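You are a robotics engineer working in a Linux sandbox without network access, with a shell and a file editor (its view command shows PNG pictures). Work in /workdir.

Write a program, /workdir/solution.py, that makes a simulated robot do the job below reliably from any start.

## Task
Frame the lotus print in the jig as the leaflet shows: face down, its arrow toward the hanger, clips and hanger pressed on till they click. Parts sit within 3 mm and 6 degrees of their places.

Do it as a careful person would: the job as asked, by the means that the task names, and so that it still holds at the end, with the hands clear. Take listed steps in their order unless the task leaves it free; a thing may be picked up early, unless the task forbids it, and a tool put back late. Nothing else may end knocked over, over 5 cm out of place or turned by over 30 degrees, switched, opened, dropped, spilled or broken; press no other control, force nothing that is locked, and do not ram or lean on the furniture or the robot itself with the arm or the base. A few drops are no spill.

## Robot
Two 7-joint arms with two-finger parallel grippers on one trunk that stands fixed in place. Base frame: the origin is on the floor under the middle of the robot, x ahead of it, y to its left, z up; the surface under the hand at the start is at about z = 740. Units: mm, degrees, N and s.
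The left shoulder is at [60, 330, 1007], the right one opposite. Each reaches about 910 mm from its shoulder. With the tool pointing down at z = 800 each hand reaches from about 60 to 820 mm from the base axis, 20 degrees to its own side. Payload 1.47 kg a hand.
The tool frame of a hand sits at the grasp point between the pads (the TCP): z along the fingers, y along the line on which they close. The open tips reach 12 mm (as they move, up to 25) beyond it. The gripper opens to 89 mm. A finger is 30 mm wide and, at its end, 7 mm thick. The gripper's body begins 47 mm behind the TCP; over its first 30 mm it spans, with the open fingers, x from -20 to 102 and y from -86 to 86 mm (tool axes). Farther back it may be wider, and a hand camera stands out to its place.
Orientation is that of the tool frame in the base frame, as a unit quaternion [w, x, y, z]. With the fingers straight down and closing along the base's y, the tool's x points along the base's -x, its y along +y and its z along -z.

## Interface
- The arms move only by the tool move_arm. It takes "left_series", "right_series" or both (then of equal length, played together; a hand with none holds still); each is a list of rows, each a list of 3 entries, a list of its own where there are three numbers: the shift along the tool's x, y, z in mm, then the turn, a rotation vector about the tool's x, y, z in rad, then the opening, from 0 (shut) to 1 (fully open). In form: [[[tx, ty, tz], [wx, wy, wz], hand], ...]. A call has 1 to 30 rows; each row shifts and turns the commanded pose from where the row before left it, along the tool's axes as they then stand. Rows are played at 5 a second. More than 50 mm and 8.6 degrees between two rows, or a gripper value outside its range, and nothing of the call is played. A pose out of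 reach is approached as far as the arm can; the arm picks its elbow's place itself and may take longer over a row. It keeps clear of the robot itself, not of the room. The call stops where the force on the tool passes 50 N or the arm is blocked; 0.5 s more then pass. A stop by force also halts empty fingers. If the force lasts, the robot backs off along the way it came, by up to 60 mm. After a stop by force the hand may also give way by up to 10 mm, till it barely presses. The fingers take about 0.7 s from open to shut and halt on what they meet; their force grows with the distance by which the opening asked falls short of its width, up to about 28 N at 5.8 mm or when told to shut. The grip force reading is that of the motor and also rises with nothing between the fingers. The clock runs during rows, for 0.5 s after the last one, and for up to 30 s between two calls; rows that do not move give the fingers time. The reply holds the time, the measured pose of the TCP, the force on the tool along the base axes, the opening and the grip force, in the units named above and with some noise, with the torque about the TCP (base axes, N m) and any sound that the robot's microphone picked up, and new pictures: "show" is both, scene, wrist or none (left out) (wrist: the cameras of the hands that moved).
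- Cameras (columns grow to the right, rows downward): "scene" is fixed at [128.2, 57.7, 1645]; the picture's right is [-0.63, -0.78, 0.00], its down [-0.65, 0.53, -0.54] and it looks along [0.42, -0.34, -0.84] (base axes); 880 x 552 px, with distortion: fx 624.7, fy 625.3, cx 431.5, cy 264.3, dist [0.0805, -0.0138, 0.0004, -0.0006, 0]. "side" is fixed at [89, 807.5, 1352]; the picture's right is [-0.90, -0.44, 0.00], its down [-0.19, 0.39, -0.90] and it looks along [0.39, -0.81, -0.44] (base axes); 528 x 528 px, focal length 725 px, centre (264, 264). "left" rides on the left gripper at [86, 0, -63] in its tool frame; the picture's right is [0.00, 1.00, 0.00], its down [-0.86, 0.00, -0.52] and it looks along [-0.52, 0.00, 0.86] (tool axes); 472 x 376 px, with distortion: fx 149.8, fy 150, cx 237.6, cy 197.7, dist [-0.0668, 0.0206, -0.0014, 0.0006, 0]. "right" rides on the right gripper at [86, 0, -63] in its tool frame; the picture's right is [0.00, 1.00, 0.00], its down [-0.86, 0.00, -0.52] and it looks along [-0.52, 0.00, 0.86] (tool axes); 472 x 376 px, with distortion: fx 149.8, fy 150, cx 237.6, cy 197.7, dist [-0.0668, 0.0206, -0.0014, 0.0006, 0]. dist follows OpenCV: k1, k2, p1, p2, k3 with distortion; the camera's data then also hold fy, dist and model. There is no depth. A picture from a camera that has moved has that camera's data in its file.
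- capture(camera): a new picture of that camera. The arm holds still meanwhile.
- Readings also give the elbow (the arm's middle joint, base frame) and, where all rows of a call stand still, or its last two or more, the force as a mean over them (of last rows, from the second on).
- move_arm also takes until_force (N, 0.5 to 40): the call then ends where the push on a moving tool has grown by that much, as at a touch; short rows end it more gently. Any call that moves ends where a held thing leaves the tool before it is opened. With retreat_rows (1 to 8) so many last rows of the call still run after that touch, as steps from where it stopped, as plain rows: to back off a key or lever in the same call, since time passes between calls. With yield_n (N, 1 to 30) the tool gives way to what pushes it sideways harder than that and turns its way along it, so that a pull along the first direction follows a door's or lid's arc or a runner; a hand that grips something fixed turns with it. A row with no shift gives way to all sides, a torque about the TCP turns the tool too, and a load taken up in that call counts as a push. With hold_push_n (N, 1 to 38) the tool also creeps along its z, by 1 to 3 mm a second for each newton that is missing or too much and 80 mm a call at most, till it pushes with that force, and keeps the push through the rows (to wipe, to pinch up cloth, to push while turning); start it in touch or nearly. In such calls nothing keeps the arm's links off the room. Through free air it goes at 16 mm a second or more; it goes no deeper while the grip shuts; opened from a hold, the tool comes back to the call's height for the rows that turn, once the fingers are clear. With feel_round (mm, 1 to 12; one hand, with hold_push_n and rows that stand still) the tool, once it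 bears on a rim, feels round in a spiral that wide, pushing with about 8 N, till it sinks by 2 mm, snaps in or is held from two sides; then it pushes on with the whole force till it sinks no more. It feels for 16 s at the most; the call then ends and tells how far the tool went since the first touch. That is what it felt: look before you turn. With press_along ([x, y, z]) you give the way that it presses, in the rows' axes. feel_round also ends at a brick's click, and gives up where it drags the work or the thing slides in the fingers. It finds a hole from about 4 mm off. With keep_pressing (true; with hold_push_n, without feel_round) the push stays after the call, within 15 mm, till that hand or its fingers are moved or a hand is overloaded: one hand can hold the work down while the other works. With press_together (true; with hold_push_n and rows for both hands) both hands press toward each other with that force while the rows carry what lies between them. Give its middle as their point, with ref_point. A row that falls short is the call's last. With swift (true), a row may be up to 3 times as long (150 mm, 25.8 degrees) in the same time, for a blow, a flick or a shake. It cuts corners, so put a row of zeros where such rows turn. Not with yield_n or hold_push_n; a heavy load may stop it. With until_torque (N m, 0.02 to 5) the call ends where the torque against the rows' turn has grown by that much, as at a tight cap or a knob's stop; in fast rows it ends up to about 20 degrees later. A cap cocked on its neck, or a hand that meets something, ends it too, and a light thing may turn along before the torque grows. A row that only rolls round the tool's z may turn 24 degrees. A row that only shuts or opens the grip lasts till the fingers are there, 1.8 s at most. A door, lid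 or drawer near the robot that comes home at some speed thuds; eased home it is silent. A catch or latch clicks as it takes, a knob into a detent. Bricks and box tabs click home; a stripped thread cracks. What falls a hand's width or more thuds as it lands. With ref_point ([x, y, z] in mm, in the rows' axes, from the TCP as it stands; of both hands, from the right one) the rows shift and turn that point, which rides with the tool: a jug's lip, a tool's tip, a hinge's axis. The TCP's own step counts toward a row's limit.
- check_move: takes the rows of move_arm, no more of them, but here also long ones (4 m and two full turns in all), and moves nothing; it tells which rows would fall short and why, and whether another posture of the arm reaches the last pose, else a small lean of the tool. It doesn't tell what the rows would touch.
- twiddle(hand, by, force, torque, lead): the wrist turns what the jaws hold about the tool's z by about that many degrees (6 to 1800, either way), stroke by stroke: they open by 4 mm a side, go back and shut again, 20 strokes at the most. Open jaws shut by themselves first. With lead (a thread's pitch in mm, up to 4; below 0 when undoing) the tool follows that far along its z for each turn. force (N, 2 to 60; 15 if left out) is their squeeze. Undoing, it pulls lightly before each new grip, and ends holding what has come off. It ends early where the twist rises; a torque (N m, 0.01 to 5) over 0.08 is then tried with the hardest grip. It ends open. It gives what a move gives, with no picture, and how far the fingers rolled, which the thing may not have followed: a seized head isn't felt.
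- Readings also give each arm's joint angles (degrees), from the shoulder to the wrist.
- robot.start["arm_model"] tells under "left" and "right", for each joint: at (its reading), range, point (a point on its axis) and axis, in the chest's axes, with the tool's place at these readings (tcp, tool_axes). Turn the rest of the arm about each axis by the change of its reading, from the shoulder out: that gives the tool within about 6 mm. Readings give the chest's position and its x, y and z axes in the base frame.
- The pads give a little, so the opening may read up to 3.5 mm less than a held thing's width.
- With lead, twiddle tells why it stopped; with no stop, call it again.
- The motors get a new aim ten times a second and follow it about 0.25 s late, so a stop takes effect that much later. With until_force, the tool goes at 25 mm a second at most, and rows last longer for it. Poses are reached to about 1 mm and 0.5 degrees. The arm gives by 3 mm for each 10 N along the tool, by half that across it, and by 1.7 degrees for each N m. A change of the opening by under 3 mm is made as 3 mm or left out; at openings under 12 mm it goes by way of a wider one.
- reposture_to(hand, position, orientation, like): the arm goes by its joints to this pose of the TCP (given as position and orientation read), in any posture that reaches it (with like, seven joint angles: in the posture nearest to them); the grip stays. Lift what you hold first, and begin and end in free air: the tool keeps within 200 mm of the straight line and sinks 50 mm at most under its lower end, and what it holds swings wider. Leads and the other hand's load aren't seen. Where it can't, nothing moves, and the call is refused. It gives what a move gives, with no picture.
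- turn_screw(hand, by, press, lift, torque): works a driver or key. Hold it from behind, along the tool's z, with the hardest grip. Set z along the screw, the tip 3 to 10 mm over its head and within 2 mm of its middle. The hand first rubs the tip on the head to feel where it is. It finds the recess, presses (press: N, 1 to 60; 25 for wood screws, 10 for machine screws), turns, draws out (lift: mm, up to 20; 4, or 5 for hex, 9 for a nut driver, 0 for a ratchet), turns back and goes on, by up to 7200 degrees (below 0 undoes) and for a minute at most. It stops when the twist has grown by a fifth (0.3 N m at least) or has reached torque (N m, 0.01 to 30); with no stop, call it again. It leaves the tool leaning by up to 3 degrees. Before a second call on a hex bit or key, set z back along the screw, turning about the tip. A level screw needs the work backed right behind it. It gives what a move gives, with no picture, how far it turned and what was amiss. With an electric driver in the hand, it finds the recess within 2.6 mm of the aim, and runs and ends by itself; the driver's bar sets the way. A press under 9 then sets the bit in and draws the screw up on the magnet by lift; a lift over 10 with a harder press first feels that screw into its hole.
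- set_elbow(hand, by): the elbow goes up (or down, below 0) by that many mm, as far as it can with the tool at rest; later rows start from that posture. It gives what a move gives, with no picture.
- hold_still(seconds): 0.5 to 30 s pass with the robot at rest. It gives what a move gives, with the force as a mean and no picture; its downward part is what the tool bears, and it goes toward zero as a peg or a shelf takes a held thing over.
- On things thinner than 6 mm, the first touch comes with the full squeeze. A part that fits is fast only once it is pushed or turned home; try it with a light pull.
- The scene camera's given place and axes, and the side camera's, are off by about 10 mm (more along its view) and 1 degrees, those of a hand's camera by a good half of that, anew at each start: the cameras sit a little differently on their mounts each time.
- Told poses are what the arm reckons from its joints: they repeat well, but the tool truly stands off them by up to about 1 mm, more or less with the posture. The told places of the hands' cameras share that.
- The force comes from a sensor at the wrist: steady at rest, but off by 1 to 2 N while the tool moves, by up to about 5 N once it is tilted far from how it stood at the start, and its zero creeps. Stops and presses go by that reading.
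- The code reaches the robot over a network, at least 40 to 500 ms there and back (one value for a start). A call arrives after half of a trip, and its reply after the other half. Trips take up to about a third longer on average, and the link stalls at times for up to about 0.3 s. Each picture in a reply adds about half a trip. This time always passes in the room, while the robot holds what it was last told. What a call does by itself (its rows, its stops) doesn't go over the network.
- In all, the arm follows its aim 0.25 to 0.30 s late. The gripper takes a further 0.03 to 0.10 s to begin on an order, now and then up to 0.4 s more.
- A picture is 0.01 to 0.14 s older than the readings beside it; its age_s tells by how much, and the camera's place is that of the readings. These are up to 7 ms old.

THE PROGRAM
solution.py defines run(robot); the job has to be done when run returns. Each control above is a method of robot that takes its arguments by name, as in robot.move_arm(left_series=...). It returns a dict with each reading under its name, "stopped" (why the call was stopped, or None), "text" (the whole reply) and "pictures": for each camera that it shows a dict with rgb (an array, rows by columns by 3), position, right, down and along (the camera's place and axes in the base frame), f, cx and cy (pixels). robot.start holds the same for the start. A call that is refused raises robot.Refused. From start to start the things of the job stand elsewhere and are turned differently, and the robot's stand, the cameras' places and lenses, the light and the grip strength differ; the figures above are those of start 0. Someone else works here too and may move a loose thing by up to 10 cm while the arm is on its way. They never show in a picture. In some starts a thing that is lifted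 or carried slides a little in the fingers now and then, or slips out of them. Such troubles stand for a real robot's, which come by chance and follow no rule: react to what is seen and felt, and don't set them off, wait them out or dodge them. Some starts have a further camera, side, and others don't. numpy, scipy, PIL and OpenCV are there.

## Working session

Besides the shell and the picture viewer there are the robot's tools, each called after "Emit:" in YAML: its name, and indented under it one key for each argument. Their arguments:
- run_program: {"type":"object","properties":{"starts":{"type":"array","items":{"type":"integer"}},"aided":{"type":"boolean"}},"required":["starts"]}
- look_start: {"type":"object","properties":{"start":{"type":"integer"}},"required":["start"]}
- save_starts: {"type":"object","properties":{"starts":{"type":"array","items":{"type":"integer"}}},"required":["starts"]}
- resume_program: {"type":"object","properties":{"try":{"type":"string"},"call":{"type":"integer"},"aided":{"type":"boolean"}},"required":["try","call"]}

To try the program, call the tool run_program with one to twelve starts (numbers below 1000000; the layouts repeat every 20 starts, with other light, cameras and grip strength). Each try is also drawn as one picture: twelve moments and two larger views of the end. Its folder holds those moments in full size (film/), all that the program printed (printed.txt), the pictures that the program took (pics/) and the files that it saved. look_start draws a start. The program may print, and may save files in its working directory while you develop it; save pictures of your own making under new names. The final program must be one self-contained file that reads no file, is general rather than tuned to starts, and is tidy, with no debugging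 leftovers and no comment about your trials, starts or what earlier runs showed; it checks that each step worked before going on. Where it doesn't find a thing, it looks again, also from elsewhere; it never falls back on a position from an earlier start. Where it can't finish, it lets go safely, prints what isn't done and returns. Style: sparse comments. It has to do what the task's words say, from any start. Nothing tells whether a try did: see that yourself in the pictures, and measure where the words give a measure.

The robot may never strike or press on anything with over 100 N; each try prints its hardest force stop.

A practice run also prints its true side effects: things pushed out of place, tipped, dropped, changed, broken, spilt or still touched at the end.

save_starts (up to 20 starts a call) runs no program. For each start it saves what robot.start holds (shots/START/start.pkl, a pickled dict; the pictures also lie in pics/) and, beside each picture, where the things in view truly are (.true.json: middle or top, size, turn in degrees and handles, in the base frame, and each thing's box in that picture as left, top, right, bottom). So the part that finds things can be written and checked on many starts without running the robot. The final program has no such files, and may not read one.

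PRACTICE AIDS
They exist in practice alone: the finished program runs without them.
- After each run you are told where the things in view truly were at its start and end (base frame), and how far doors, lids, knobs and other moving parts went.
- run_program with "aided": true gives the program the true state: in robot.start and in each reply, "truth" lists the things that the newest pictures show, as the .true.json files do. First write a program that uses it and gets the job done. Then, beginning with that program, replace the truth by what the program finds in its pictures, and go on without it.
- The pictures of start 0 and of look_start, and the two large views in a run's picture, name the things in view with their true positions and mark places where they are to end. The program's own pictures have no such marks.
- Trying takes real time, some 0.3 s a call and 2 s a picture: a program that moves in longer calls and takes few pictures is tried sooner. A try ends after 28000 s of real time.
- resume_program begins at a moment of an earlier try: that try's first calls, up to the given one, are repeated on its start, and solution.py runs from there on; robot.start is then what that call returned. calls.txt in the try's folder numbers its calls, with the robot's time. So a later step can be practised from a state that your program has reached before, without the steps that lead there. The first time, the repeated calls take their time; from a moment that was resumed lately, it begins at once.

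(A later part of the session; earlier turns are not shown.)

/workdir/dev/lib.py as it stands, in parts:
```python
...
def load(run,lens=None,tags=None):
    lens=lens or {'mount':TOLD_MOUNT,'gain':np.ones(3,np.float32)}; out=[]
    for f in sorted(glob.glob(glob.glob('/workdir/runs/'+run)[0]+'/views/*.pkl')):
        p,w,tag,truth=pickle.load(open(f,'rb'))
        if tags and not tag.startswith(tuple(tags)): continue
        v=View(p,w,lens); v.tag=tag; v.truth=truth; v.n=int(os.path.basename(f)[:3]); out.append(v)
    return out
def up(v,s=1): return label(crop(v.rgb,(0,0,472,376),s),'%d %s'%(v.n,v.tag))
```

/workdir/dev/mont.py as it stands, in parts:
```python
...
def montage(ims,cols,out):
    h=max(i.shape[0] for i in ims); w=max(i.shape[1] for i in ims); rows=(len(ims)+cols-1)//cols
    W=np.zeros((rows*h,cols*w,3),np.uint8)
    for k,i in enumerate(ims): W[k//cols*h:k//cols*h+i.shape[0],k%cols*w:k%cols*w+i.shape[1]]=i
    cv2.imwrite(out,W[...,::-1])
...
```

```bash
cd /workdir && cat src/p3_arm.py
```

```text
def wire_points(prisms, spacing):
    body = Body(prisms)
    a, b = body.corners[body.edges.T]
    return np.concatenate([np.linspace(p, q, int(np.linalg.norm(q - p) / spacing) + 2) for p, q in zip(a, b)])


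def finger_points(width):
    y, z = width / 2, tip_reach(width)
    blade = [(x, y + out, z - up) for out, up in ((0, 0), (3.5, 0), (7, 0), (0, 8), (7, 8), (0, 20), (7, 20)) for x in np.linspace(-15.5, 15.5, 9)]
    rib = [(x, y + 14, z - up) for up in (12, 24) for x in (-7.5, 0, 7.5)]
    return np.concatenate(both_sides([np.array(blade + rib)]))


HOUSING = wire_points([box(-21, 21, -46, 46, -78, -47), box(-38, 38, -48, 48, -150, -76), box(68, 104, -18, 18, -85, -46),
                       prism(disc(0, 0, 62, 8), -260, -150)], 9)


def housing_points(width):
    y, z = width / 2, tip_reach(width)
    links = [(y + 14, z - 32), (y + 18, z - 40), (y + 26, z - 47), (y + 34, z - 54), (y + 42, z - 62), (y + 42, z - 75)]
    return np.r_[HOUSING, [(x, side * y, z) for y, z in links for side in (1, -1) for x in (-18, -6, 6, 18)]]


class Relief:
    """Height map of a scene, for checking how far things stay above it."""
    CORNER, SIZE = np.array([100.0, -1100.0]), (900, 1600)

    def __init__(self, scene, table):
        self.maps = {0: np.full(self.SIZE, table, np.float32)}
        prisms = [apply(T, V) for body, T in scene for V in body.prisms]
        for V in sorted(prisms, key=lambda V: V[:, 2].max()):
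            hull = cv2.convexHull((V[:, :2] - self.CORNER)[:, ::-1].round().astype(np.int32))
            cv2.fillConvexPoly(self.maps[0], hull, float(max(V[:, 2].max(), table)))

    def height(self, points, margin=0):
        if margin not in self.maps:
            self.maps[margin] = cv2.dilate(self.maps[0], cv2.getStructuringElement(cv2.MORPH_ELLIPSE, (2 * margin + 1,) * 2))
        i, j = np.moveaxis((np.asarray(points)[..., :2] - self.CORNER + 0.5).astype(int), -1, 0)
        return self.maps[margin][i.clip(0, self.SIZE[0] - 1), j.clip(0, self.SIZE[1] - 1)]

    def gap(self, poses, points, margin):
        """For each pose, the least height of its points over whatever lies within a margin of them."""
        poses = np.asarray(poses)
        placed = points @ np.swapaxes(poses[..., :3, :3], -1, -2) + poses[..., None, :3, 3]
        return (placed[..., 2] - self.height(placed, margin)).min(-1)

    def hand_gap(self, poses, width, margin=8, load=None):
        points = np.r_[finger_points(width), housing_points(width)]
        return self.gap(poses, points if load is None else np.r_[points, load], margin)


def heading(T):
    return bearing(T[:3, 3] - SHOULDER)


def yaw_and_lean(T):
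    """Splits a tool pose into a yaw and a tilt (a rotation vector in tool axes)."""
    axis = np.cross(-Z, T[:3, 2])
    lean = axis / max(np.linalg.norm(axis), 1e-9) * (180 - tilt_of(T))
    upright = turn(-lean) @ T
    return bearing(-upright[:, 0]), lean @ upright[:3, :3]


def wrist_turn(T):
    """About what the last joint reads at this pose; it ends near 175 either way."""
    return wrap(180 + heading(T) - yaw_and_lean(T)[0])


def in_reach(T):
    wrist = apply(T, -330 * Z) - SHOULDER
    return abs(wrist_turn(T)) < 162 and 250 < np.linalg.norm(wrist) < 735


def reading_pose(reply, side):
    w, x, y, z = reply[side + "_orientation"]
    T = shift(*reply[side + "_position"])
    T[:3, :3] = Rotation.from_quat([x, y, z, w]).as_matrix()
    return T


def rows_for(start, poses, opening):
    steps = [inv(a) @ b for a, b in zip([start] + poses[:-1], poses)]
    return [[D[:3, 3].tolist(), np.radians(rotvec_of(D)).tolist(), opening] for D in steps]


def line(start, end, step=45.0, degrees=8.0):
    D = inv(start) @ end
    n = int(max(np.linalg.norm(D[:3, 3]) / step, np.linalg.norm(rotvec_of(D)) / degrees)) + 1
    return [start @ shift(*D[:3, 3] * k / n) @ turn(rotvec_of(D) * k / n) for k in range(1, n + 1)]


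class Arm:
    """The right arm. Every move is reckoned from the measured pose."""

    def __init__(self, robot):
        self.robot, self.asked, self.lens = robot, WIDE, {"mount": TOLD_MOUNT, "gain": np.ones(3, np.float32)}
        self.read(robot.start)

    def read(self, reply):
        self.reply, self.pose = reply, reading_pose(reply, "right")
        self.width, self.force = reply["right_grip_width"], np.array(reply["right_ft_force"])
        return reply

    def play(self, poses, settle=0, look=False, **options):
        poses = list(poses) or [self.pose]
        rows = rows_for(self.pose, poses + poses[-1:] * settle, float(np.clip(self.asked / WIDE, 0, 1)))
        for i in range(0, len(rows), 30):
            show = {"show": "wrist"} if look and i + 30 >= len(rows) else {}
            self.read(self.robot.move_arm(right_series=rows[i:i + 30], **show, **options))
            if self.reply["stopped"]:
                break
        if look:
            shown = self.reply.get("pictures") or {}
            return View(shown["right"], self.width, self.lens) if "right" in shown else self.look()
        return self.reply["stopped"]

    def look(self):
        return View(self.robot.capture(camera="right")["pictures"]["right"], self.width, self.lens)

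    def move(self, T, step=45.0, settle=1, **options):
        return self.play(line(self.pose, T, step), settle, **options)

    def rise(self, height, step=45.0, **options):
        return self.move(shift(z=height) @ self.pose, step, **options)

    def jaws(self, width, **options):
        self.asked = width
        return self.play([], 1, **options)

    def touch(self, T, force=2.0, step=1.5):
        """Goes slowly toward T till the push has grown by the force; tells whether it did."""
        step = max(step, np.linalg.norm((T - self.pose)[:3, 3]) / 29)
        return bool(self.play(line(self.pose, T, step), until_force=force))

    def route(self, T, height):
        """Poses up to a height, across and down to T, turning the wrist the way that it can go."""
        (yaw0, lean0), (yaw1, lean1) = yaw_and_lean(self.pose), yaw_and_lean(T)
        guess = 180 + heading(self.pose) - self.reply["right_joint angles"][6]
        yaw0, yaw1 = guess + wrap(yaw0 - guess), 180 + heading(T) - wrist_turn(T)
        a, b = self.pose[:3, 3].copy(), T[:3, 3].copy()
        a[2], b[2] = max(a[2], height), max(b[2], height)
        n = int(max(np.linalg.norm(b - a) / 80, np.hypot(yaw1 - yaw0, np.linalg.norm(lean1 - lean0)) / 18)) + 1
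        across = [hand(a + (b - a) * s, yaw0 + (yaw1 - yaw0) * s) @ turn(lean0 + (lean1 - lean0) * s) for s in np.linspace(0, 1, n + 1)]
        return (line(self.pose, across[0]) if a[2] > self.pose[2, 3] else []), across[1:], (line(across[-1], T) if b[2] > T[2, 3] else [])

    def travel(self, T, relief, load=None, width=None, settle=2, **options):
        """Goes to T at the lowest height that keeps the hand and its load (points in tool axes) clear."""
        widths = {self.width, self.width if width is None else width}
        for height in np.arange(min(self.pose[2, 3], T[2, 3]), 1200, 15):
            up, across, down = self.route(T, height)
            dense = [U for a, b in zip(([self.pose] + up)[-1:] + across, across) for U in line(a, b, 12)]
            if all(relief.hand_gap(dense, w, 8, load).min() > 8 for w in widths):
                break
        if width is not None and up and abs(width - self.asked) > 3:
            self.play(up)
            up = []
        self.asked = self.asked if width is None else width
        result = self.play(up + up[-1:] + across + (across[-1:] + down if down else []), settle, swift=True, **options)
        if np.linalg.norm((self.pose - T)[:3, 3]) > 12:
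            raise Trouble("the arm did not get where it should")
        return result

    def park_left(self):
        """Takes the left hand out of the way, above everything on the table."""
        start = reading_pose(self.reply, "left")
        up = shift(z=max(1050 - start[2, 3], 0)) @ start
        aside = shift(400 - up[0, 3], 480 - up[1, 3]) @ up
        self.read(self.robot.move_arm(left_series=rows_for(start, line(start, up) + line(up, aside), 1.0)[:30]))


def viewpoint(target, yaw, height, back=0.0, pitch=0.0):
    """Tool pose that has the camera a height over the target, and back from it on the camera's side."""
    T = hand((0, 0, 0), yaw, pitch)
    return shift(*(np.asarray(target) + apply(turn(Z * yaw), (-back, 0, height)) - (T @ TOLD_MOUNT)[:3, 3])) @ T
```

```bash
cd /workdir && cat dev/dbg.py dev/collect.py dev/lib.py dev/c3.py
```

```text
import pickle, time, traceback, os
np.set_printoptions(suppress=True, linewidth=200, precision=2)
class D: tag=''; n=0; calls=0; f=None; t0=time.time(); robot=None; truth={}
def log(*a):
    if D.f is None: D.f=open('log.txt','w')
    print('[c%d p%d]'%(D.calls,D.n),*[round(float(v),2) if isinstance(v,(float,np.floating)) else v for v in a],file=D.f,flush=True)
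def P(T): return '(%.1f %.1f %.1f y%.1f t%.1f)'%(*T[:3,3],yaw_of(T),tilt_of(T))
class Spy:
    def __init__(s,robot):
        s._r=robot; s.start=robot.start; s.Refused=robot.Refused; D.cf=open('moves.txt','w')
    def __getattr__(s,name):
        f=getattr(s._r,name)
        def g(**kw):
            t=time.time(); D.calls+=1; r=f(**kw)
            if 'right_position' in r:
                o={k:v for k,v in kw.items() if not k.endswith('series')}
                extra={k:v for k,v in r.items() if not k.startswith(('left','right','chest')) and k not in('text','pictures','truth','stopped','time_s')}
                print(D.calls,name,len(kw.get('right_series',[])),o,'t',r['time_s'],r['right_position'],'w',r['right_grip_width'],r['right_finger_force'],'F',r['right_ft_force'],'J',np.round(r['right_joint angles']).astype(int),'STOP '+str(r['stopped']) if r['stopped'] else '',extra or '','%.1fs'%(time.time()-t),file=D.cf,flush=True)
            if r.get('truth'): D.truth=r['truth']
            return r
        return g
_vi=View.__init__
def _view_init(self,picture,width,lens):
    _vi(self,picture,width,lens); self.n=D.n
    os.makedirs('views',exist_ok=True); pickle.dump((dict(picture),width,D.tag,D.truth),open('views/%03d.pkl'%D.n,'wb')); D.n+=1
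View.__init__=_view_init
def run(robot):
    tr=robot.start['truth']; arm=Arm(Spy(robot))
    get=lambda n:[t for t in tr if n in t['name']]
    j=get('jig')[0]; jig=flat(*j['centre'][:2],752,wrap(j['yaw']+90,180))
    m,p=np.array(get('mount')[0]['centre']),np.array(get('print')[0]['centre'])
    rack=flat(*(m+p)[:2]/2,748,bearing(m-p)-90)@shift(-SHEET_X,1.5)
    scene=[(JIG_BASE,jig),(JIG_BLOCKS,jig),(PLATE,rack),(RAILS,rack)]+[(Body([box(-92,92,-5,5,0,128)]),rack@shift(SHEET_X,y)) for y in SLOTS.values()]
    scene+=[(Body([box(195+k*10,500,-260,260,0,17.3*(k+1)) for k in range(16)]),jig)]
    R=Relief(scene,762)
    arm.park_left()
    def see(tag,T,w=WIDE):
        D.tag=tag
        if not in_reach(T): log('skip',tag,P(T),wrist_turn(T)); return
        if R.hand_gap(T,w)<6: T=shift(z=6-R.hand_gap(T,w))@T; log('raised',tag)
        try: arm.travel(T,R,width=w,look=True)
        except Trouble: log('short',tag,P(T),P(arm.pose))
    see('over',hand((430,-250,1080),180,15))
    c=jig[:3,3]
    for yaw,h,back,pitch,w in((180,230,40,15,WIDE),(120,220,50,10,40),(65,170,50,-5,WIDE),(215,140,60,0,16),(270,160,40,0,WIDE),(320,200,20,25,WIDE)):
        see('jig',viewpoint(c,yaw,h,back,pitch),w)
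    arm.travel(hand(c+[0,0,40],200),R,width=0); arm.touch(shift(z=-22)@arm.pose); arm.read(arm.robot.hold_still(seconds=.5)); log('touch',arm.pose[2,3],arm.width,arm.force); D.tag='touch'; arm.rise(10,look=True)
    for t,yaw,h,back in(((c[0],c[1]+290,750),200,330,70),((c[0]-20,c[1]+260,750),270,280,40)): see('bars',viewpoint(t,yaw,h,back,10))
    see('rack0',viewpoint(c+[0,-280,0],180,360,60,10))
    for y in (140,60,0,-60,-150): see('lane',viewpoint(apply(rack,(SHEET_X,y,0)),180+yaw_of(rack),235,20,10))
    see('arrow',viewpoint(apply(rack,(30,-150,0)),100,230,50,5))
    for y,yaw in((-110,50),(0,30),(110,290)): see('front',viewpoint(apply(rack,(-120,y,0)),yaw,200,50,5))
    for t in get('key')+get('clip'):
        if t['tilt']==0 and np.random.RandomState(int(t['centre'][0])).rand()<0.6: continue
        best=[]
        for yaw in range(0,360,20):
            for pitch in(0,15):
                T=viewpoint(t['centre'],yaw,115,45,pitch)
                if not in_reach(T): continue
                up=max(8-R.hand_gap(T,WIDE),0); T=shift(z=up)@T; o=(T@TOLD_MOUNT)[:3,3]; d=np.array(t['centre'])-o
                if min(b.depth(shift(*-o)@U,unit(d)[None])[0] for b,U in scene[3:8])<np.linalg.norm(d): continue
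                best.append((up+0.05*abs(wrist_turn(T))+pitch*.2,yaw,T))
        if not best: continue
        a=min(best,key=lambda b:b[0]); b=min(best,key=lambda b:b[0]+0.7*abs(abs(wrap(b[1]-a[1]))-80))
        for q in(a,b): see('close %s %s'%(t['name'].split()[-1],t['centre']),q[2])
    arm.rise(100); log('real',time.time()-D.t0)
import glob,pickle,sys,time,json,os
for _f in sorted(glob.glob('/workdir/src/p*.py')): exec(compile(open(_f).read(),_f,'exec'))
from mont import montage,crop
np.set_printoptions(suppress=True,linewidth=170,precision=2)
def overlay(v,items,box=None,s=4,col=(0,255,255),cam=False,gamma=1,creases=False,others=()):
    items=items if cam else [(b,v.seen(T)) for b,T in items]
    oth=[(b,v.seen(T)) for b,T in others]
    pts=[v.outline(b,T,items[:i]+items[i+1:]+oth,1.2,creases)[1] for i,(b,T) in enumerate(items)]
    pts=np.concatenate(pts) if pts else np.zeros((0,2))
    x0,y0,x1,y1=box if box is not None else (0,0,472,376)
    x0=min(max(x0,0),460);y0=min(max(y0,0),366); x1=max(x1,x0+5); y1=max(y1,y0+5)
    im=cv2.resize((255*(v.image.clip(0,255)/255.)**gamma).astype(np.uint8)[y0:y1,x0:x1],None,fx=s,fy=s,interpolation=cv2.INTER_CUBIC)
    for a,b in (pts-[x0,y0]+0.5)*s-0.5:
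        if 0<=b<im.shape[0]-1 and 0<=a<im.shape[1]-1: im[int(round(b)),int(round(a))]=col
    return np.ascontiguousarray(im[::-1,::-1])
def around(v,p,r):
    a,b=v.project(np.array(p,float)).astype(int); return (a-r,b-r,a+r,b+r)
def label(im,t,y=12):
    im=np.ascontiguousarray(im); cv2.putText(im,str(t),(2,y),0,0.45,(255,255,0),1); return im
def load(run,lens=None,tags=None):
    lens=lens or {'mount':TOLD_MOUNT,'gain':np.ones(3,np.float32)}; out=[]
    for f in sorted(glob.glob(glob.glob('/workdir/runs/'+run)[0]+'/views/*.pkl')):
        p,w,tag,truth=pickle.load(open(f,'rb'))
        if tags and not tag.startswith(tuple(tags)): continue
        v=View(p,w,lens); v.tag=tag; v.truth=truth; v.n=int(os.path.basename(f)[:3]); out.append(v)
    return out
def up(v,s=1): return label(crop(v.rgb,(0,0,472,376),s),'%d %s'%(v.n,v.tag))
from lib import *
import re
cv2.setNumThreads(1)
runs=sorted(os.path.basename(d) for d in glob.glob('/workdir/runs/00[67]_*'))
out={}
def rough_mount(views):
    lightest=np.log(np.max([v.rgb.max(2) for v in views],0)+10.).astype(np.float32); view=views[0]
    points,uv,normals=view.outline(view.pads,inv(TOLD_MOUNT),[(view.knuckles,inv(TOLD_MOUNT))],4)
    shifts=np.array(list(itertools.product(np.arange(-20,21,1.6),repeat=3)))
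    uv=view.pixels(apply(inv(TOLD_MOUNT),points)-shifts[:,None])
    out,inn=(cv2.remap(lightest,*(uv+s*normals).astype(np.float32).transpose(2,0,1),cv2.INTER_LINEAR,borderMode=cv2.BORDER_REPLICATE) for s in(2.5,-2.5))
    return shifts[np.minimum(out-inn,0.6).mean(1).argmax()]
for run in runs:
    lens={'mount':TOLD_MOUNT,'gain':np.ones(3,np.float32)}; V=load(run,lens)
    j=[t for t in V[1].truth if 'jig' in t['name']][0]; z=float(re.search(r'touch ([\d.]+)',open(f'/workdir/runs/{run}/log.txt').read())[1])-24.4
    jig=flat(*j['centre'][:2],z,wrap(j['yaw']+90,180)); t=time.time()
    def model(x,v):
        C=inv(nudge(TOLD_MOUNT,x)); T=C@inv(v.tool)@nudge(jig,x[6:]); return [(JIG_BASE,T),(JIG_BLOCKS,T),(v.pads,C)]
    x=np.zeros(12); x[:3]=rough_mount([v for v in V[:7] if v.width>85]); x0=x[:3].copy()
    for radii,sp in (((7,5,4),8),((3,2,1.5,1.2),4)):
        lens['mount']=nudge(TOLD_MOUNT,x)
        x,sh,n=fit(V[1:7],model,[8,8,8,1,1,1,5,5,5,.02,.02,3],radii=radii,spacing=sp,start=x)
    lens['mount']=nudge(TOLD_MOUNT,x); jig=nudge(jig,x[6:])
    G=grid(jig@shift(z=-12),(150,185),(-110,110),4); col=np.nanmedian([v.sample(v.image,G) for v in V[:7]],axis=(0,1,2))
    G=grid(jig,(-70,70),(-70,70),4); colj=np.nanmedian([v.sample(v.image,G) for v in V[:7]],axis=(0,1,2))
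    white=np.percentile(V[0].rgb.reshape(-1,3),99,axis=0)
    lens['gain']=(np.array([130,150,153])/col).astype(np.float32); out[run]=(lens,jig)
    print(run[4:],x0,x[[0,1,2,3,4,5,6,7,8,11]],sh,col.round(),(colj*lens['gain']).round(),(white*lens['gain']).round())
pickle.dump(out,open('cal1.pkl','wb'))
```

```bash
cd /workdir && cat v/all_truth.txt | cut -c1-260 | head -150; cat dev/mont.py
```

```text
START 0 ['left.png', 'right.png', 'scene.png', 'side.png']
    black frame clip [390.0, -444.0, 747.0] [14.0, 31.0, 14.0] -176.0 0 [740.0, 754.0] 
    black frame clip [422.0, -515.0, 755.0] [14.0, 31.0, 14.0] 30.0 0 [748.0, 762.0] 
    black frame clip [561.0, -576.0, 755.0] [14.0, 31.0, 14.0] -78.0 0 [748.0, 762.0] 
    brown backing board [618.0, -485.0, 811.0] [127.0, 178.0, 4.0] 174.0 90 [748.0, 875.0] 
    clear pane [618.0, -546.0, 812.0] [127.0, 178.0, 3.0] 90.0 92 [748.0, 875.0] 
    cream window mount [618.0, -427.0, 811.0] [127.0, 178.0, 2.0] 90.0 92 [748.0, 875.0] 
    green framing jig [558.0, -240.0, 750.0] [223.0, 274.0, 20.0] -90.0 0 [740.0, 760.0] 
    long frame bar [513.0, 6.0, 756.0] [236.0, 34.0, 21.0] -1.0 0 [746.0, 767.0] 
    long frame bar [594.0, 140.0, 756.0] [236.0, 34.0, 21.0] -2.0 0 [746.0, 767.0] 
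    lotus print [618.0, -606.0, 811.0] [127.0, 178.0, 2.0] 90.0 92 [748.0, 875.0] 
    pinned short frame bar [592.0, 74.0, 756.0] [185.0, 34.0, 21.0] -2.0 0 [746.0, 767.0] 
    plain short frame bar [589.0, -58.0, 754.0] [185.0, 34.0, 16.0] -2.0 0 [746.0, 762.0] 
    red dovetail key [478.0, -372.0, 749.0] [18.0, 12.0, 12.0] -122.0 90 [740.0, 758.0] 
    red dovetail key [510.0, -455.0, 754.0] [18.0, 12.0, 12.0] 0.0 0 [748.0, 760.0] 
    red dovetail key [516.0, -515.0, 754.0] [18.0, 12.0, 12.0] 87.0 0 [748.0, 760.0] 
    red dovetail key [591.0, -460.0, 754.0] [18.0, 12.0, 12.0] -160.0 0 [748.0, 760.0] 
START 1 ['left.png', 'right.png', 'scene.png', 'side.png']
    black frame clip [342.0, -647.0, 747.0] [14.0, 31.0, 14.0] -172.0 0 [740.0, 754.0] 
    black frame clip [396.0, -431.0, 747.0] [14.0, 31.0, 14.0] -90.0 0 [740.0, 754.0] 
    black frame clip [438.0, -475.0, 755.0] [14.0, 31.0, 14.0] 126.0 0 [748.0, 762.0] 
    brown backing board [568.0, -535.0, 811.0] [127.0, 178.0, 4.0] 174.0 90 [748.0, 875.0] 
    clear pane [568.0, -597.0, 812.0] [127.0, 178.0, 3.0] 90.0 92 [748.0, 875.0] 
    cream window mount [568.0, -477.0, 811.0] [127.0, 178.0, 2.0] 90.0 92 [748.0, 875.0] 
    green framing jig [508.0, -290.0, 750.0] [223.0, 274.0, 20.0] -90.0 0 [740.0, 760.0] 
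    long frame bar [498.0, -39.0, 756.0] [236.0, 34.0, 21.0] -3.0 0 [746.0, 767.0] 
    long frame bar [506.0, 93.0, 756.0] [236.0, 34.0, 21.0] -3.0 0 [746.0, 767.0] 
    lotus print [568.0, -657.0, 811.0] [127.0, 178.0, 2.0] 90.0 92 [748.0, 875.0] 
    pinned short frame bar [502.0, 27.0, 756.0] [185.0, 34.0, 21.0] -3.0 0 [746.0, 767.0] 
    plain short frame bar [495.0, -105.0, 754.0] [185.0, 34.0, 16.0] -3.0 0 [746.0, 762.0] 
    red dovetail key [334.0, -534.0, 746.0] [18.0, 12.0, 12.0] -109.0 0 [740.0, 752.0] 
    red dovetail key [373.0, -559.0, 754.0] [18.0, 12.0, 12.0] 0.0 0 [748.0, 760.0] 
    red dovetail key [434.0, -566.0, 754.0] [18.0, 12.0, 12.0] 43.0 0 [748.0, 760.0] 
    red dovetail key [527.0, -619.0, 754.0] [18.0, 12.0, 12.0] -1.0 0 [748.0, 760.0] 
START 2 ['left.png', 'right.png', 'scene.png', 'side.png']
    black frame clip [441.0, -649.0, 747.0] [14.0, 31.0, 14.0] -172.0 0 [740.0, 754.0] 
    black frame clip [528.0, -512.0, 755.0] [14.0, 31.0, 14.0] -90.0 0 [748.0, 762.0] 
    black frame clip [552.0, -445.0, 755.0] [14.0, 31.0, 14.0] 67.0 0 [748.0, 762.0] 
    brown backing board [668.0, -535.0, 811.0] [127.0, 178.0, 4.0] 176.0 90 [748.0, 875.0] 
    clear pane [668.0, -597.0, 812.0] [127.0, 178.0, 3.0] 90.0 92 [748.0, 875.0] 
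    cream window mount [668.0, -477.0, 811.0] [127.0, 178.0, 2.0] 90.0 92 [748.0, 875.0] 
    green framing jig [608.0, -290.0, 750.0] [223.0, 274.0, 20.0] -90.0 0 [740.0, 760.0] 
    long frame bar [643.0, -34.0, 756.0] [236.0, 34.0, 21.0] -9.0 0 [746.0, 767.0] 
    long frame bar [664.0, 96.0, 756.0] [236.0, 34.0, 21.0] -9.0 0 [746.0, 767.0] 
    lotus print [668.0, -657.0, 811.0] [127.0, 178.0, 2.0] 90.0 92 [748.0, 875.0] 
    pinned short frame bar [639.0, 31.0, 756.0] [185.0, 34.0, 21.0] 172.0 0 [746.0, 767.0] 
    plain short frame bar [633.0, -99.0, 754.0] [185.0, 34.0, 16.0] -9.0 0 [746.0, 762.0] 
    red dovetail key [451.0, -516.0, 754.0] [18.0, 12.0, 12.0] -161.0 0 [748.0, 760.0] 
    red dovetail key [489.0, -607.0, 754.0] [18.0, 12.0, 12.0] -28.0 0 [748.0, 760.0] 
    red dovetail key [512.0, -472.0, 754.0] [18.0, 12.0, 12.0] -91.0 0 [748.0, 760.0] 
    red dovetail key [538.0, -612.0, 754.0] [18.0, 12.0, 12.0] -108.0 0 [748.0, 760.0] 
START 3 ['left.png', 'right.png', 'scene.png', 'side.png']
    black frame clip [446.0, -376.0, 755.0] [14.0, 31.0, 14.0] 75.0 0 [748.0, 762.0] 
    black frame clip [463.0, -419.0, 755.0] [14.0, 31.0, 14.0] 105.0 0 [748.0, 762.0] 
    black frame clip [507.0, -341.0, 755.0] [14.0, 31.0, 14.0] -67.0 0 [748.0, 762.0] 
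    brown backing board [592.0, -436.0, 811.0] [127.0, 178.0, 4.0] 175.0 90 [748.0, 875.0] 
    clear pane [589.0, -498.0, 812.0] [127.0, 178.0, 3.0] 88.0 92 [748.0, 875.0] 
    cream window mount [594.0, -378.0, 811.0] [127.0, 178.0, 2.0] 88.0 92 [748.0, 875.0] 
    green framing jig [558.0, -190.0, 750.0] [223.0, 274.0, 20.0] -90.0 0 [740.0, 760.0] 
    long frame bar [560.0, 196.0, 756.0] [236.0, 34.0, 21.0] 10.0 0 [746.0, 767.0] 
    long frame bar [582.0, 66.0, 756.0] [236.0, 34.0, 21.0] 10.0 0 [746.0, 767.0] 
    lotus print [587.0, -558.0, 811.0] [127.0, 178.0, 2.0] 88.0 92 [748.0, 875.0] 
    pinned short frame bar [571.0, 131.0, 756.0] [185.0, 34.0, 21.0] 10.0 0 [746.0, 767.0] 
    plain short frame bar [562.0, -5.0, 754.0] [185.0, 34.0, 16.0] -171.0 0 [746.0, 762.0] 
    red dovetail key [398.0, -520.0, 754.0] [18.0, 12.0, 12.0] -87.0 0 [748.0, 760.0] 
    red dovetail key [418.0, -315.0, 746.0] [18.0, 12.0, 12.0] 169.0 90 [740.0, 752.0] 
    red dovetail key [458.0, -457.0, 754.0] [18.0, 12.0, 12.0] -21.0 0 [748.0, 760.0] 
    red dovetail key [573.0, -408.0, 754.0] [18.0, 12.0, 12.0] 107.0 0 [748.0, 760.0] 
START 4 ['left.png', 'right.png', 'scene.png', 'side.png']
    black frame clip [354.0, -418.0, 755.0] [14.0, 31.0, 14.0] -156.0 0 [748.0, 762.0] 
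    black frame clip [448.0, -468.0, 755.0] [14.0, 31.0, 14.0] -159.0 0 [748.0, 762.0] 
    black frame clip [576.0, -408.0, 755.0] [14.0, 31.0, 14.0] 84.0 0 [748.0, 762.0] 
    brown backing board [568.0, -435.0, 811.0] [127.0, 178.0, 4.0] 175.0 90 [748.0, 875.0] 
    clear pane [568.0, -497.0, 812.0] [127.0, 178.0, 3.0] 90.0 92 [748.0, 875.0] 
    cream window mount [568.0, -377.0, 811.0] [127.0, 178.0, 2.0] 90.0 92 [748.0, 875.0] 
    green framing jig [508.0, -190.0, 750.0] [223.0, 274.0, 20.0] -90.0 0 [740.0, 760.0] 
    long frame bar [478.0, 61.0, 756.0] [236.0, 34.0, 21.0] -8.0 0 [746.0, 767.0] 
    long frame bar [497.0, 191.0, 756.0] [236.0, 34.0, 21.0] -8.0 0 [746.0, 767.0] 
    lotus print [568.0, -557.0, 811.0] [127.0, 178.0, 2.0] 90.0 92 [748.0, 875.0] 
    pinned short frame bar [488.0, 126.0, 756.0] [185.0, 34.0, 21.0] -8.0 0 [746.0, 767.0] 
    plain short frame bar [469.0, -5.0, 754.0] [185.0, 34.0, 16.0] -8.0 0 [746.0, 762.0] 
    red dovetail key [354.0, -377.0, 754.0] [18.0, 12.0, 12.0] 135.0 0 [748.0, 760.0] 
    red dovetail key [371.0, -331.0, 746.0] [18.0, 12.0, 12.0] -16.0 0 [740.0, 752.0] 
    red dovetail key [388.0, -543.0, 754.0] [18.0, 12.0, 12.0] 11.0 0 [748.0, 760.0] 
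    red dovetail key [452.0, -331.0, 746.0] [18.0, 12.0, 12.0] -175.0 90 [740.0, 752.0] 
START 5 ['left.png', 'right.png', 'scene.png', 'side.png']
    black frame clip [371.0, -558.0, 746.0] [14.0, 31.0, 14.0] 112.0 90 [737.0, 755.0] 
    black frame clip [464.0, -439.0, 755.0] [14.0, 31.0, 14.0] -80.0 0 [748.0, 762.0] 
    black frame clip [505.0, -467.0, 755.0] [14.0, 31.0, 14.0] 167.0 0 [748.0, 762.0] 
    brown backing board [618.0, -485.0, 811.0] [127.0, 178.0, 4.0] 178.0 90 [748.0, 875.0] 
    clear pane [618.0, -547.0, 812.0] [127.0, 178.0, 3.0] 90.0 92 [748.0, 875.0] 
    cream window mount [618.0, -427.0, 811.0] [127.0, 178.0, 2.0] 90.0 92 [748.0, 875.0] 
    green framing jig [558.0, -240.0, 750.0] [223.0, 274.0, 20.0] -90.0 0 [740.0, 760.0] 
    long frame bar [534.0, -5.0, 756.0] [236.0, 34.0, 21.0] -4.0 0 [746.0, 767.0] 
    long frame bar [544.0, 126.0, 756.0] [236.0, 34.0, 21.0] -4.0 0 [746.0, 767.0] 
    lotus print [618.0, -607.0, 811.0] [127.0, 178.0, 2.0] 90.0 92 [748.0, 875.0] 
    pinned short frame bar [539.0, 61.0, 756.0] [185.0, 34.0, 21.0] -4.0 0 [746.0, 767.0] 
    plain short frame bar [529.0, -71.0, 754.0] [185.0, 34.0, 16.0] -4.0 0 [746.0, 762.0] 
    red dovetail key [378.0, -468.0, 746.0] [18.0, 12.0, 12.0] -78.0 90 [740.0, 752.0] 
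    red dovetail key [426.0, -391.0, 754.0] [18.0, 12.0, 12.0] -179.0 0 [748.0, 760.0] 
    red dovetail key [522.0, -577.0, 754.0] [18.0, 12.0, 12.0] -133.0 0 [748.0, 760.0] 
    red dovetail key [572.0, -396.0, 754.0] [18.0, 12.0, 12.0] 128.0 0 [748.0, 760.0] 
START 6 ['left.png', 'right.png', 'scene.png', 'side.png']
    black frame clip [403.0, -542.0, 755.0] [14.0, 31.0, 14.0] -158.0 0 [748.0, 762.0] 
    black frame clip [485.0, -319.0, 746.0] [14.0, 31.0, 14.0] -1.0 90 [737.0, 755.0] 
    black frame clip [501.0, -412.0, 755.0] [14.0, 31.0, 14.0] 140.0 0 [748.0, 762.0] 
    brown backing board [618.0, -435.0, 811.0] [127.0, 178.0, 4.0] 176.0 90 [748.0, 875.0] 
    clear pane [618.0, -497.0, 812.0] [127.0, 178.0, 3.0] 90.0 92 [748.0, 875.0] 
    cream window mount [618.0, -377.0, 811.0] [127.0, 178.0, 2.0] 90.0 92 [748.0, 875.0] 
    green framing jig [558.0, -190.0, 750.0] [223.0, 274.0, 20.0] -90.0 0 [740.0, 760.0] 
    long frame bar [559.0, 62.0, 756.0] [236.0, 34.0, 21.0] -4.0 0 [746.0, 767.0] 
    long frame bar [569.0, 194.0, 756.0] [236.0, 34.0, 21.0] -4.0 0 [746.0, 767.0] 
    lotus print [618.0, -557.0, 811.0] [127.0, 178.0, 2.0] 90.0 92 [748.0, 875.0] 
    pinned short frame bar [564.0, 128.0, 756.0] [185.0, 34.0, 21.0] -4.0 0 [746.0, 767.0] 
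    plain short frame bar [554.0, -4.0, 754.0] [185.0, 34.0, 16.0] -4.0 0 [746.0, 762.0] 
    red dovetail key [390.0, -361.0, 746.0] [18.0, 12.0, 12.0] -85.0 0 [740.0, 752.0] 
    red dovetail key [440.0, -352.0, 754.0] [18.0, 12.0, 12.0] -90.0 0 [748.0, 760.0] 
    red dovetail key [451.0, -413.0, 754.0] [18.0, 12.0, 12.0] -32.0 0 [748.0, 760.0] 
    red dovetail key [554.0, -459.0, 754.0] [18.0, 12.0, 12.0] -172.0 0 [748.0, 760.0] 
START 7 ['left.png', 'right.png', 'scene.png', 'side.png']
    black frame clip [428.0, -365.0, 755.0] [14.0, 31.0, 14.0] -90.0 0 [748.0, 762.0] 
    black frame clip [460.0, -317.0, 746.0] [14.0, 31.0, 14.0] -36.0 90 [737.0, 755.0] 
    black frame clip [502.0, -338.0, 755.0] [14.0, 31.0, 14.0] -35.0 0 [748.0, 762.0] 
    brown backing board [568.0, -435.0, 811.0] [127.0, 178.0, 4.0] 178.0 90 [748.0, 875.0] 
    clear pane [568.0, -497.0, 812.0] [127.0, 178.0, 3.0] 90.0 92 [748.0, 875.0] 
    cream window mount [568.0, -377.0, 811.0] [127.0, 178.0, 2.0] 90.0 92 [748.0, 875.0] 
    green framing jig [508.0, -190.0, 750.0] [223.0, 274.0, 20.0] -90.0 0 [740.0, 760.0] 
    long frame bar [485.0, 188.0, 756.0] [236.0, 34.0, 21.0] 8.0 0 [746.0, 767.0] 
    long frame bar [503.0, 57.0, 756.0] [236.0, 34.0, 21.0] 8.0 0 [746.0, 767.0] 
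    lotus print [568.0, -557.0, 811.0] [127.0, 178.0, 2.0] 90.0 92 [748.0, 875.0] 
    pinned short frame bar [494.0, 123.0, 756.0] [185.0, 34.0, 21.0] 8.0 0 [746.0, 767.0] 
    plain short frame bar [534.0, -1.0, 754.0] [185.0, 34.0, 16.0] 2.0 0 [746.0, 762.0] 
    red dovetail key [334.0, -362.0, 749.0] [18.0, 12.0, 12.0] 148.0 90 [740.0, 758.0] 
    red dovetail key [420.0, -418.0, 754.0] [18.0, 12.0, 12.0] 126.0 0 [748.0, 760.0] 
    red dovetail key [514.0, -405.0, 754.0] [18.0, 12.0, 12.0] -135.0 0 [748.0, 760.0] 
    red dovetail key [560.0, -405.0, 754.0] [18.0, 12.0, 12.0] -79.0 0 [748.0, 760.0] 
START 8 ['left.png', 'right.png', 'scene.png', 'side.png']
    black frame clip [405.0, -570.0, 755.0] [14.0, 31.0, 14.0] 11.0 0 [748.0, 762.0] 
    black frame clip [468.0, -498.0, 755.0] [14.0, 31.0, 14.0] 138.0 0 [748.0, 762.0] 
    black frame clip [494.0, -551.0, 755.0] [14.0, 31.0, 14.0] 115.0 0 [748.0, 762.0] 
    brown backing board [618.0, -585.0, 811.0] [127.0, 178.0, 4.0] 177.0 90 [748.0, 875.0] 
    clear pane [618.0, -646.0, 812.0] [127.0, 178.0, 3.0] 90.0 92 [748.0, 875.0] 
    cream window mount [618.0, -527.0, 811.0] [127.0, 178.0, 2.0] 90.0 92 [748.0, 875.0] 
    green framing jig [504.0, -335.0, 750.0] [223.0, 274.0, 20.0] 83.0 0 [740.0, 760.0] 
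    long frame bar [525.0, 46.0, 756.0] [236.0, 34.0, 21.0] 4.0 0 [746.0, 767.0] 
    long frame bar [533.0, -86.0, 756.0] [236.0, 34.0, 21.0] 4.0 0 [746.0, 767.0] 
    lotus print [618.0, -706.0, 811.0] [127.0, 178.0, 2.0] 90.0 92 [748.0, 875.0] 
    pinned short frame bar [529.0, -20.0, 756.0] [185.0, 34.0, 21.0] 4.0 0 [746.0, 767.0] 
    plain short frame bar [538.0, -151.0, 754.0] [185.0, 34.0, 16.0] 4.0 0 [746.0, 762.0] 
    red dovetail key [389.0, -634.0, 750.0] [18.0, 12.0, 12.0] 34.0 30 [739.0, 760.0] 
import sys,pickle,numpy as np,cv2
def montage(ims,cols,out):
    h=max(i.shape[0] for i in ims); w=max(i.shape[1] for i in ims); rows=(len(ims)+cols-1)//cols
    W=np.zeros((rows*h,cols*w,3),np.uint8)
    for k,i in enumerate(ims): W[k//cols*h:k//cols*h+i.shape[0],k%cols*w:k%cols*w+i.shape[1]]=i
    cv2.imwrite(out,W[...,::-1])
def crop(rgb,box,s,flip=True):
    x0,y0,x1,y1=box; a=rgb[y0:y1,x0:x1]
    a=cv2.resize(a,None,fx=s,fy=s,interpolation=cv2.INTER_CUBIC)
    return np.ascontiguousarray(a[::-1,::-1]) if flip else a
def ortho(c,x0,x1,y0,y1,z,s,grid=10):
    xs=np.arange(x1,x0,-1/s); ys=np.arange(y1,y0,-1/s)
    P=np.stack(np.broadcast_arrays(xs[:,None],ys[None],np.array(z,float)),-1); uv=c.project(P).astype(np.float32)
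    im=cv2.remap(c.rgb,uv[...,0],uv[...,1],cv2.INTER_CUBIC)
    if grid:
        for x in np.arange(np.ceil(x0/grid)*grid,x1,grid):
            for y in np.arange(np.ceil(y0/grid)*grid,y1,grid):
                cv2.circle(im,(int(round((y1-y)*s)),int(round((x1-x)*s))),1,(255,255,0),-1)
            cv2.putText(im,'%d'%x,(0,int((x1-x)*s)+4),0,0.35,(255,0,255),1)
        for y in np.arange(np.ceil(y0/grid/2)*grid*2,y1,grid*2): cv2.putText(im,'%d'%y,(int((y1-y)*s)-12,10),0,0.35,(255,0,255),1)
    return im
```

View /workdir/start0/pics/000_scene.png

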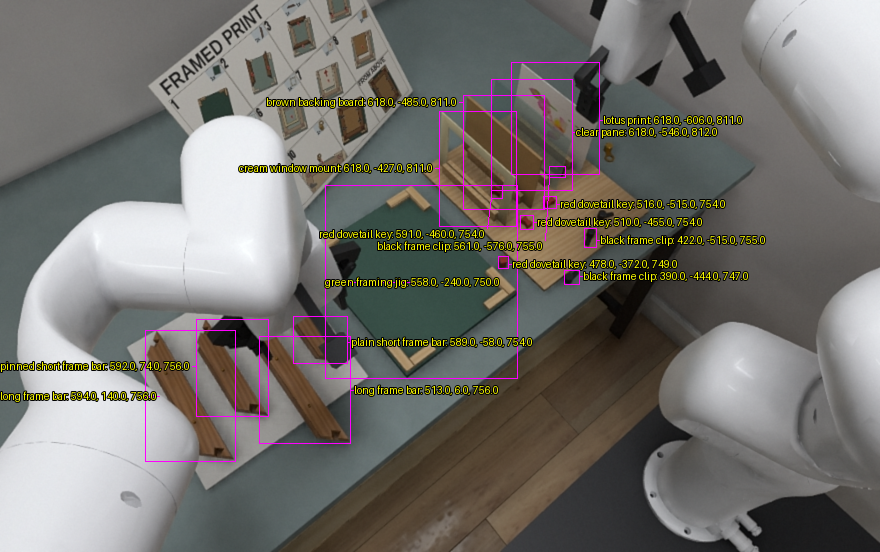

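```bash
cd /workdir/dev && cat > t1.py <<'E'
from lib import *
cal=pickle.load(open('cal1.pkl','rb')); print(list(cal))
r='007_start5'; V=load(r,cal[r][0]); print([(v.n,v.tag) for v in V])
montage([up(v) for v in V if v.tag in('over','bars','rack0','lane')][:9],3,'../v/a.png')
E
python3 t1.py
```

```text
['006_start0', '006_start8', '007_start10', '007_start11', '007_start12', '007_start13', '007_start15', '007_start16', '007_start3', '007_start4', '007_start5', '007_start6', '007_start7', '007_start9']
[(0, 'over'), (1, 'jig'), (2, 'jig'), (3, 'jig'), (4, 'jig'), (5, 'jig'), (6, 'jig'), (7, 'touch'), (8, 'bars'), (9, 'bars'), (10, 'rack0'), (11, 'lane'), (12, 'lane'), (13, 'lane'), (14, 'lane'), (15, 'lane'), (16, 'arrow'), (17, 'front'), (18, 'front'), (19, 'front'), (20, 'close key [426.0, -391.0, 754.0]'), (21, 'close key [426.0, -391.0, 754.0]'), (22, 'close key [378.0, -468.0, 746.0]'), (23, 'close key [378.0, -468.0, 746.0]'), (24, 'close clip [464.0, -439.0, 755.0]'), (25, 'close clip [464.0, -439.0, 755.0]'), (26, 'close clip [505.0, -467.0, 755.0]'), (27, 'close clip [505.0, -467.0, 755.0]'), (28, 'close clip [371.0, -558.0, 746.0]'), (29, 'close clip [371.0, -558.0, 746.0]')]
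```

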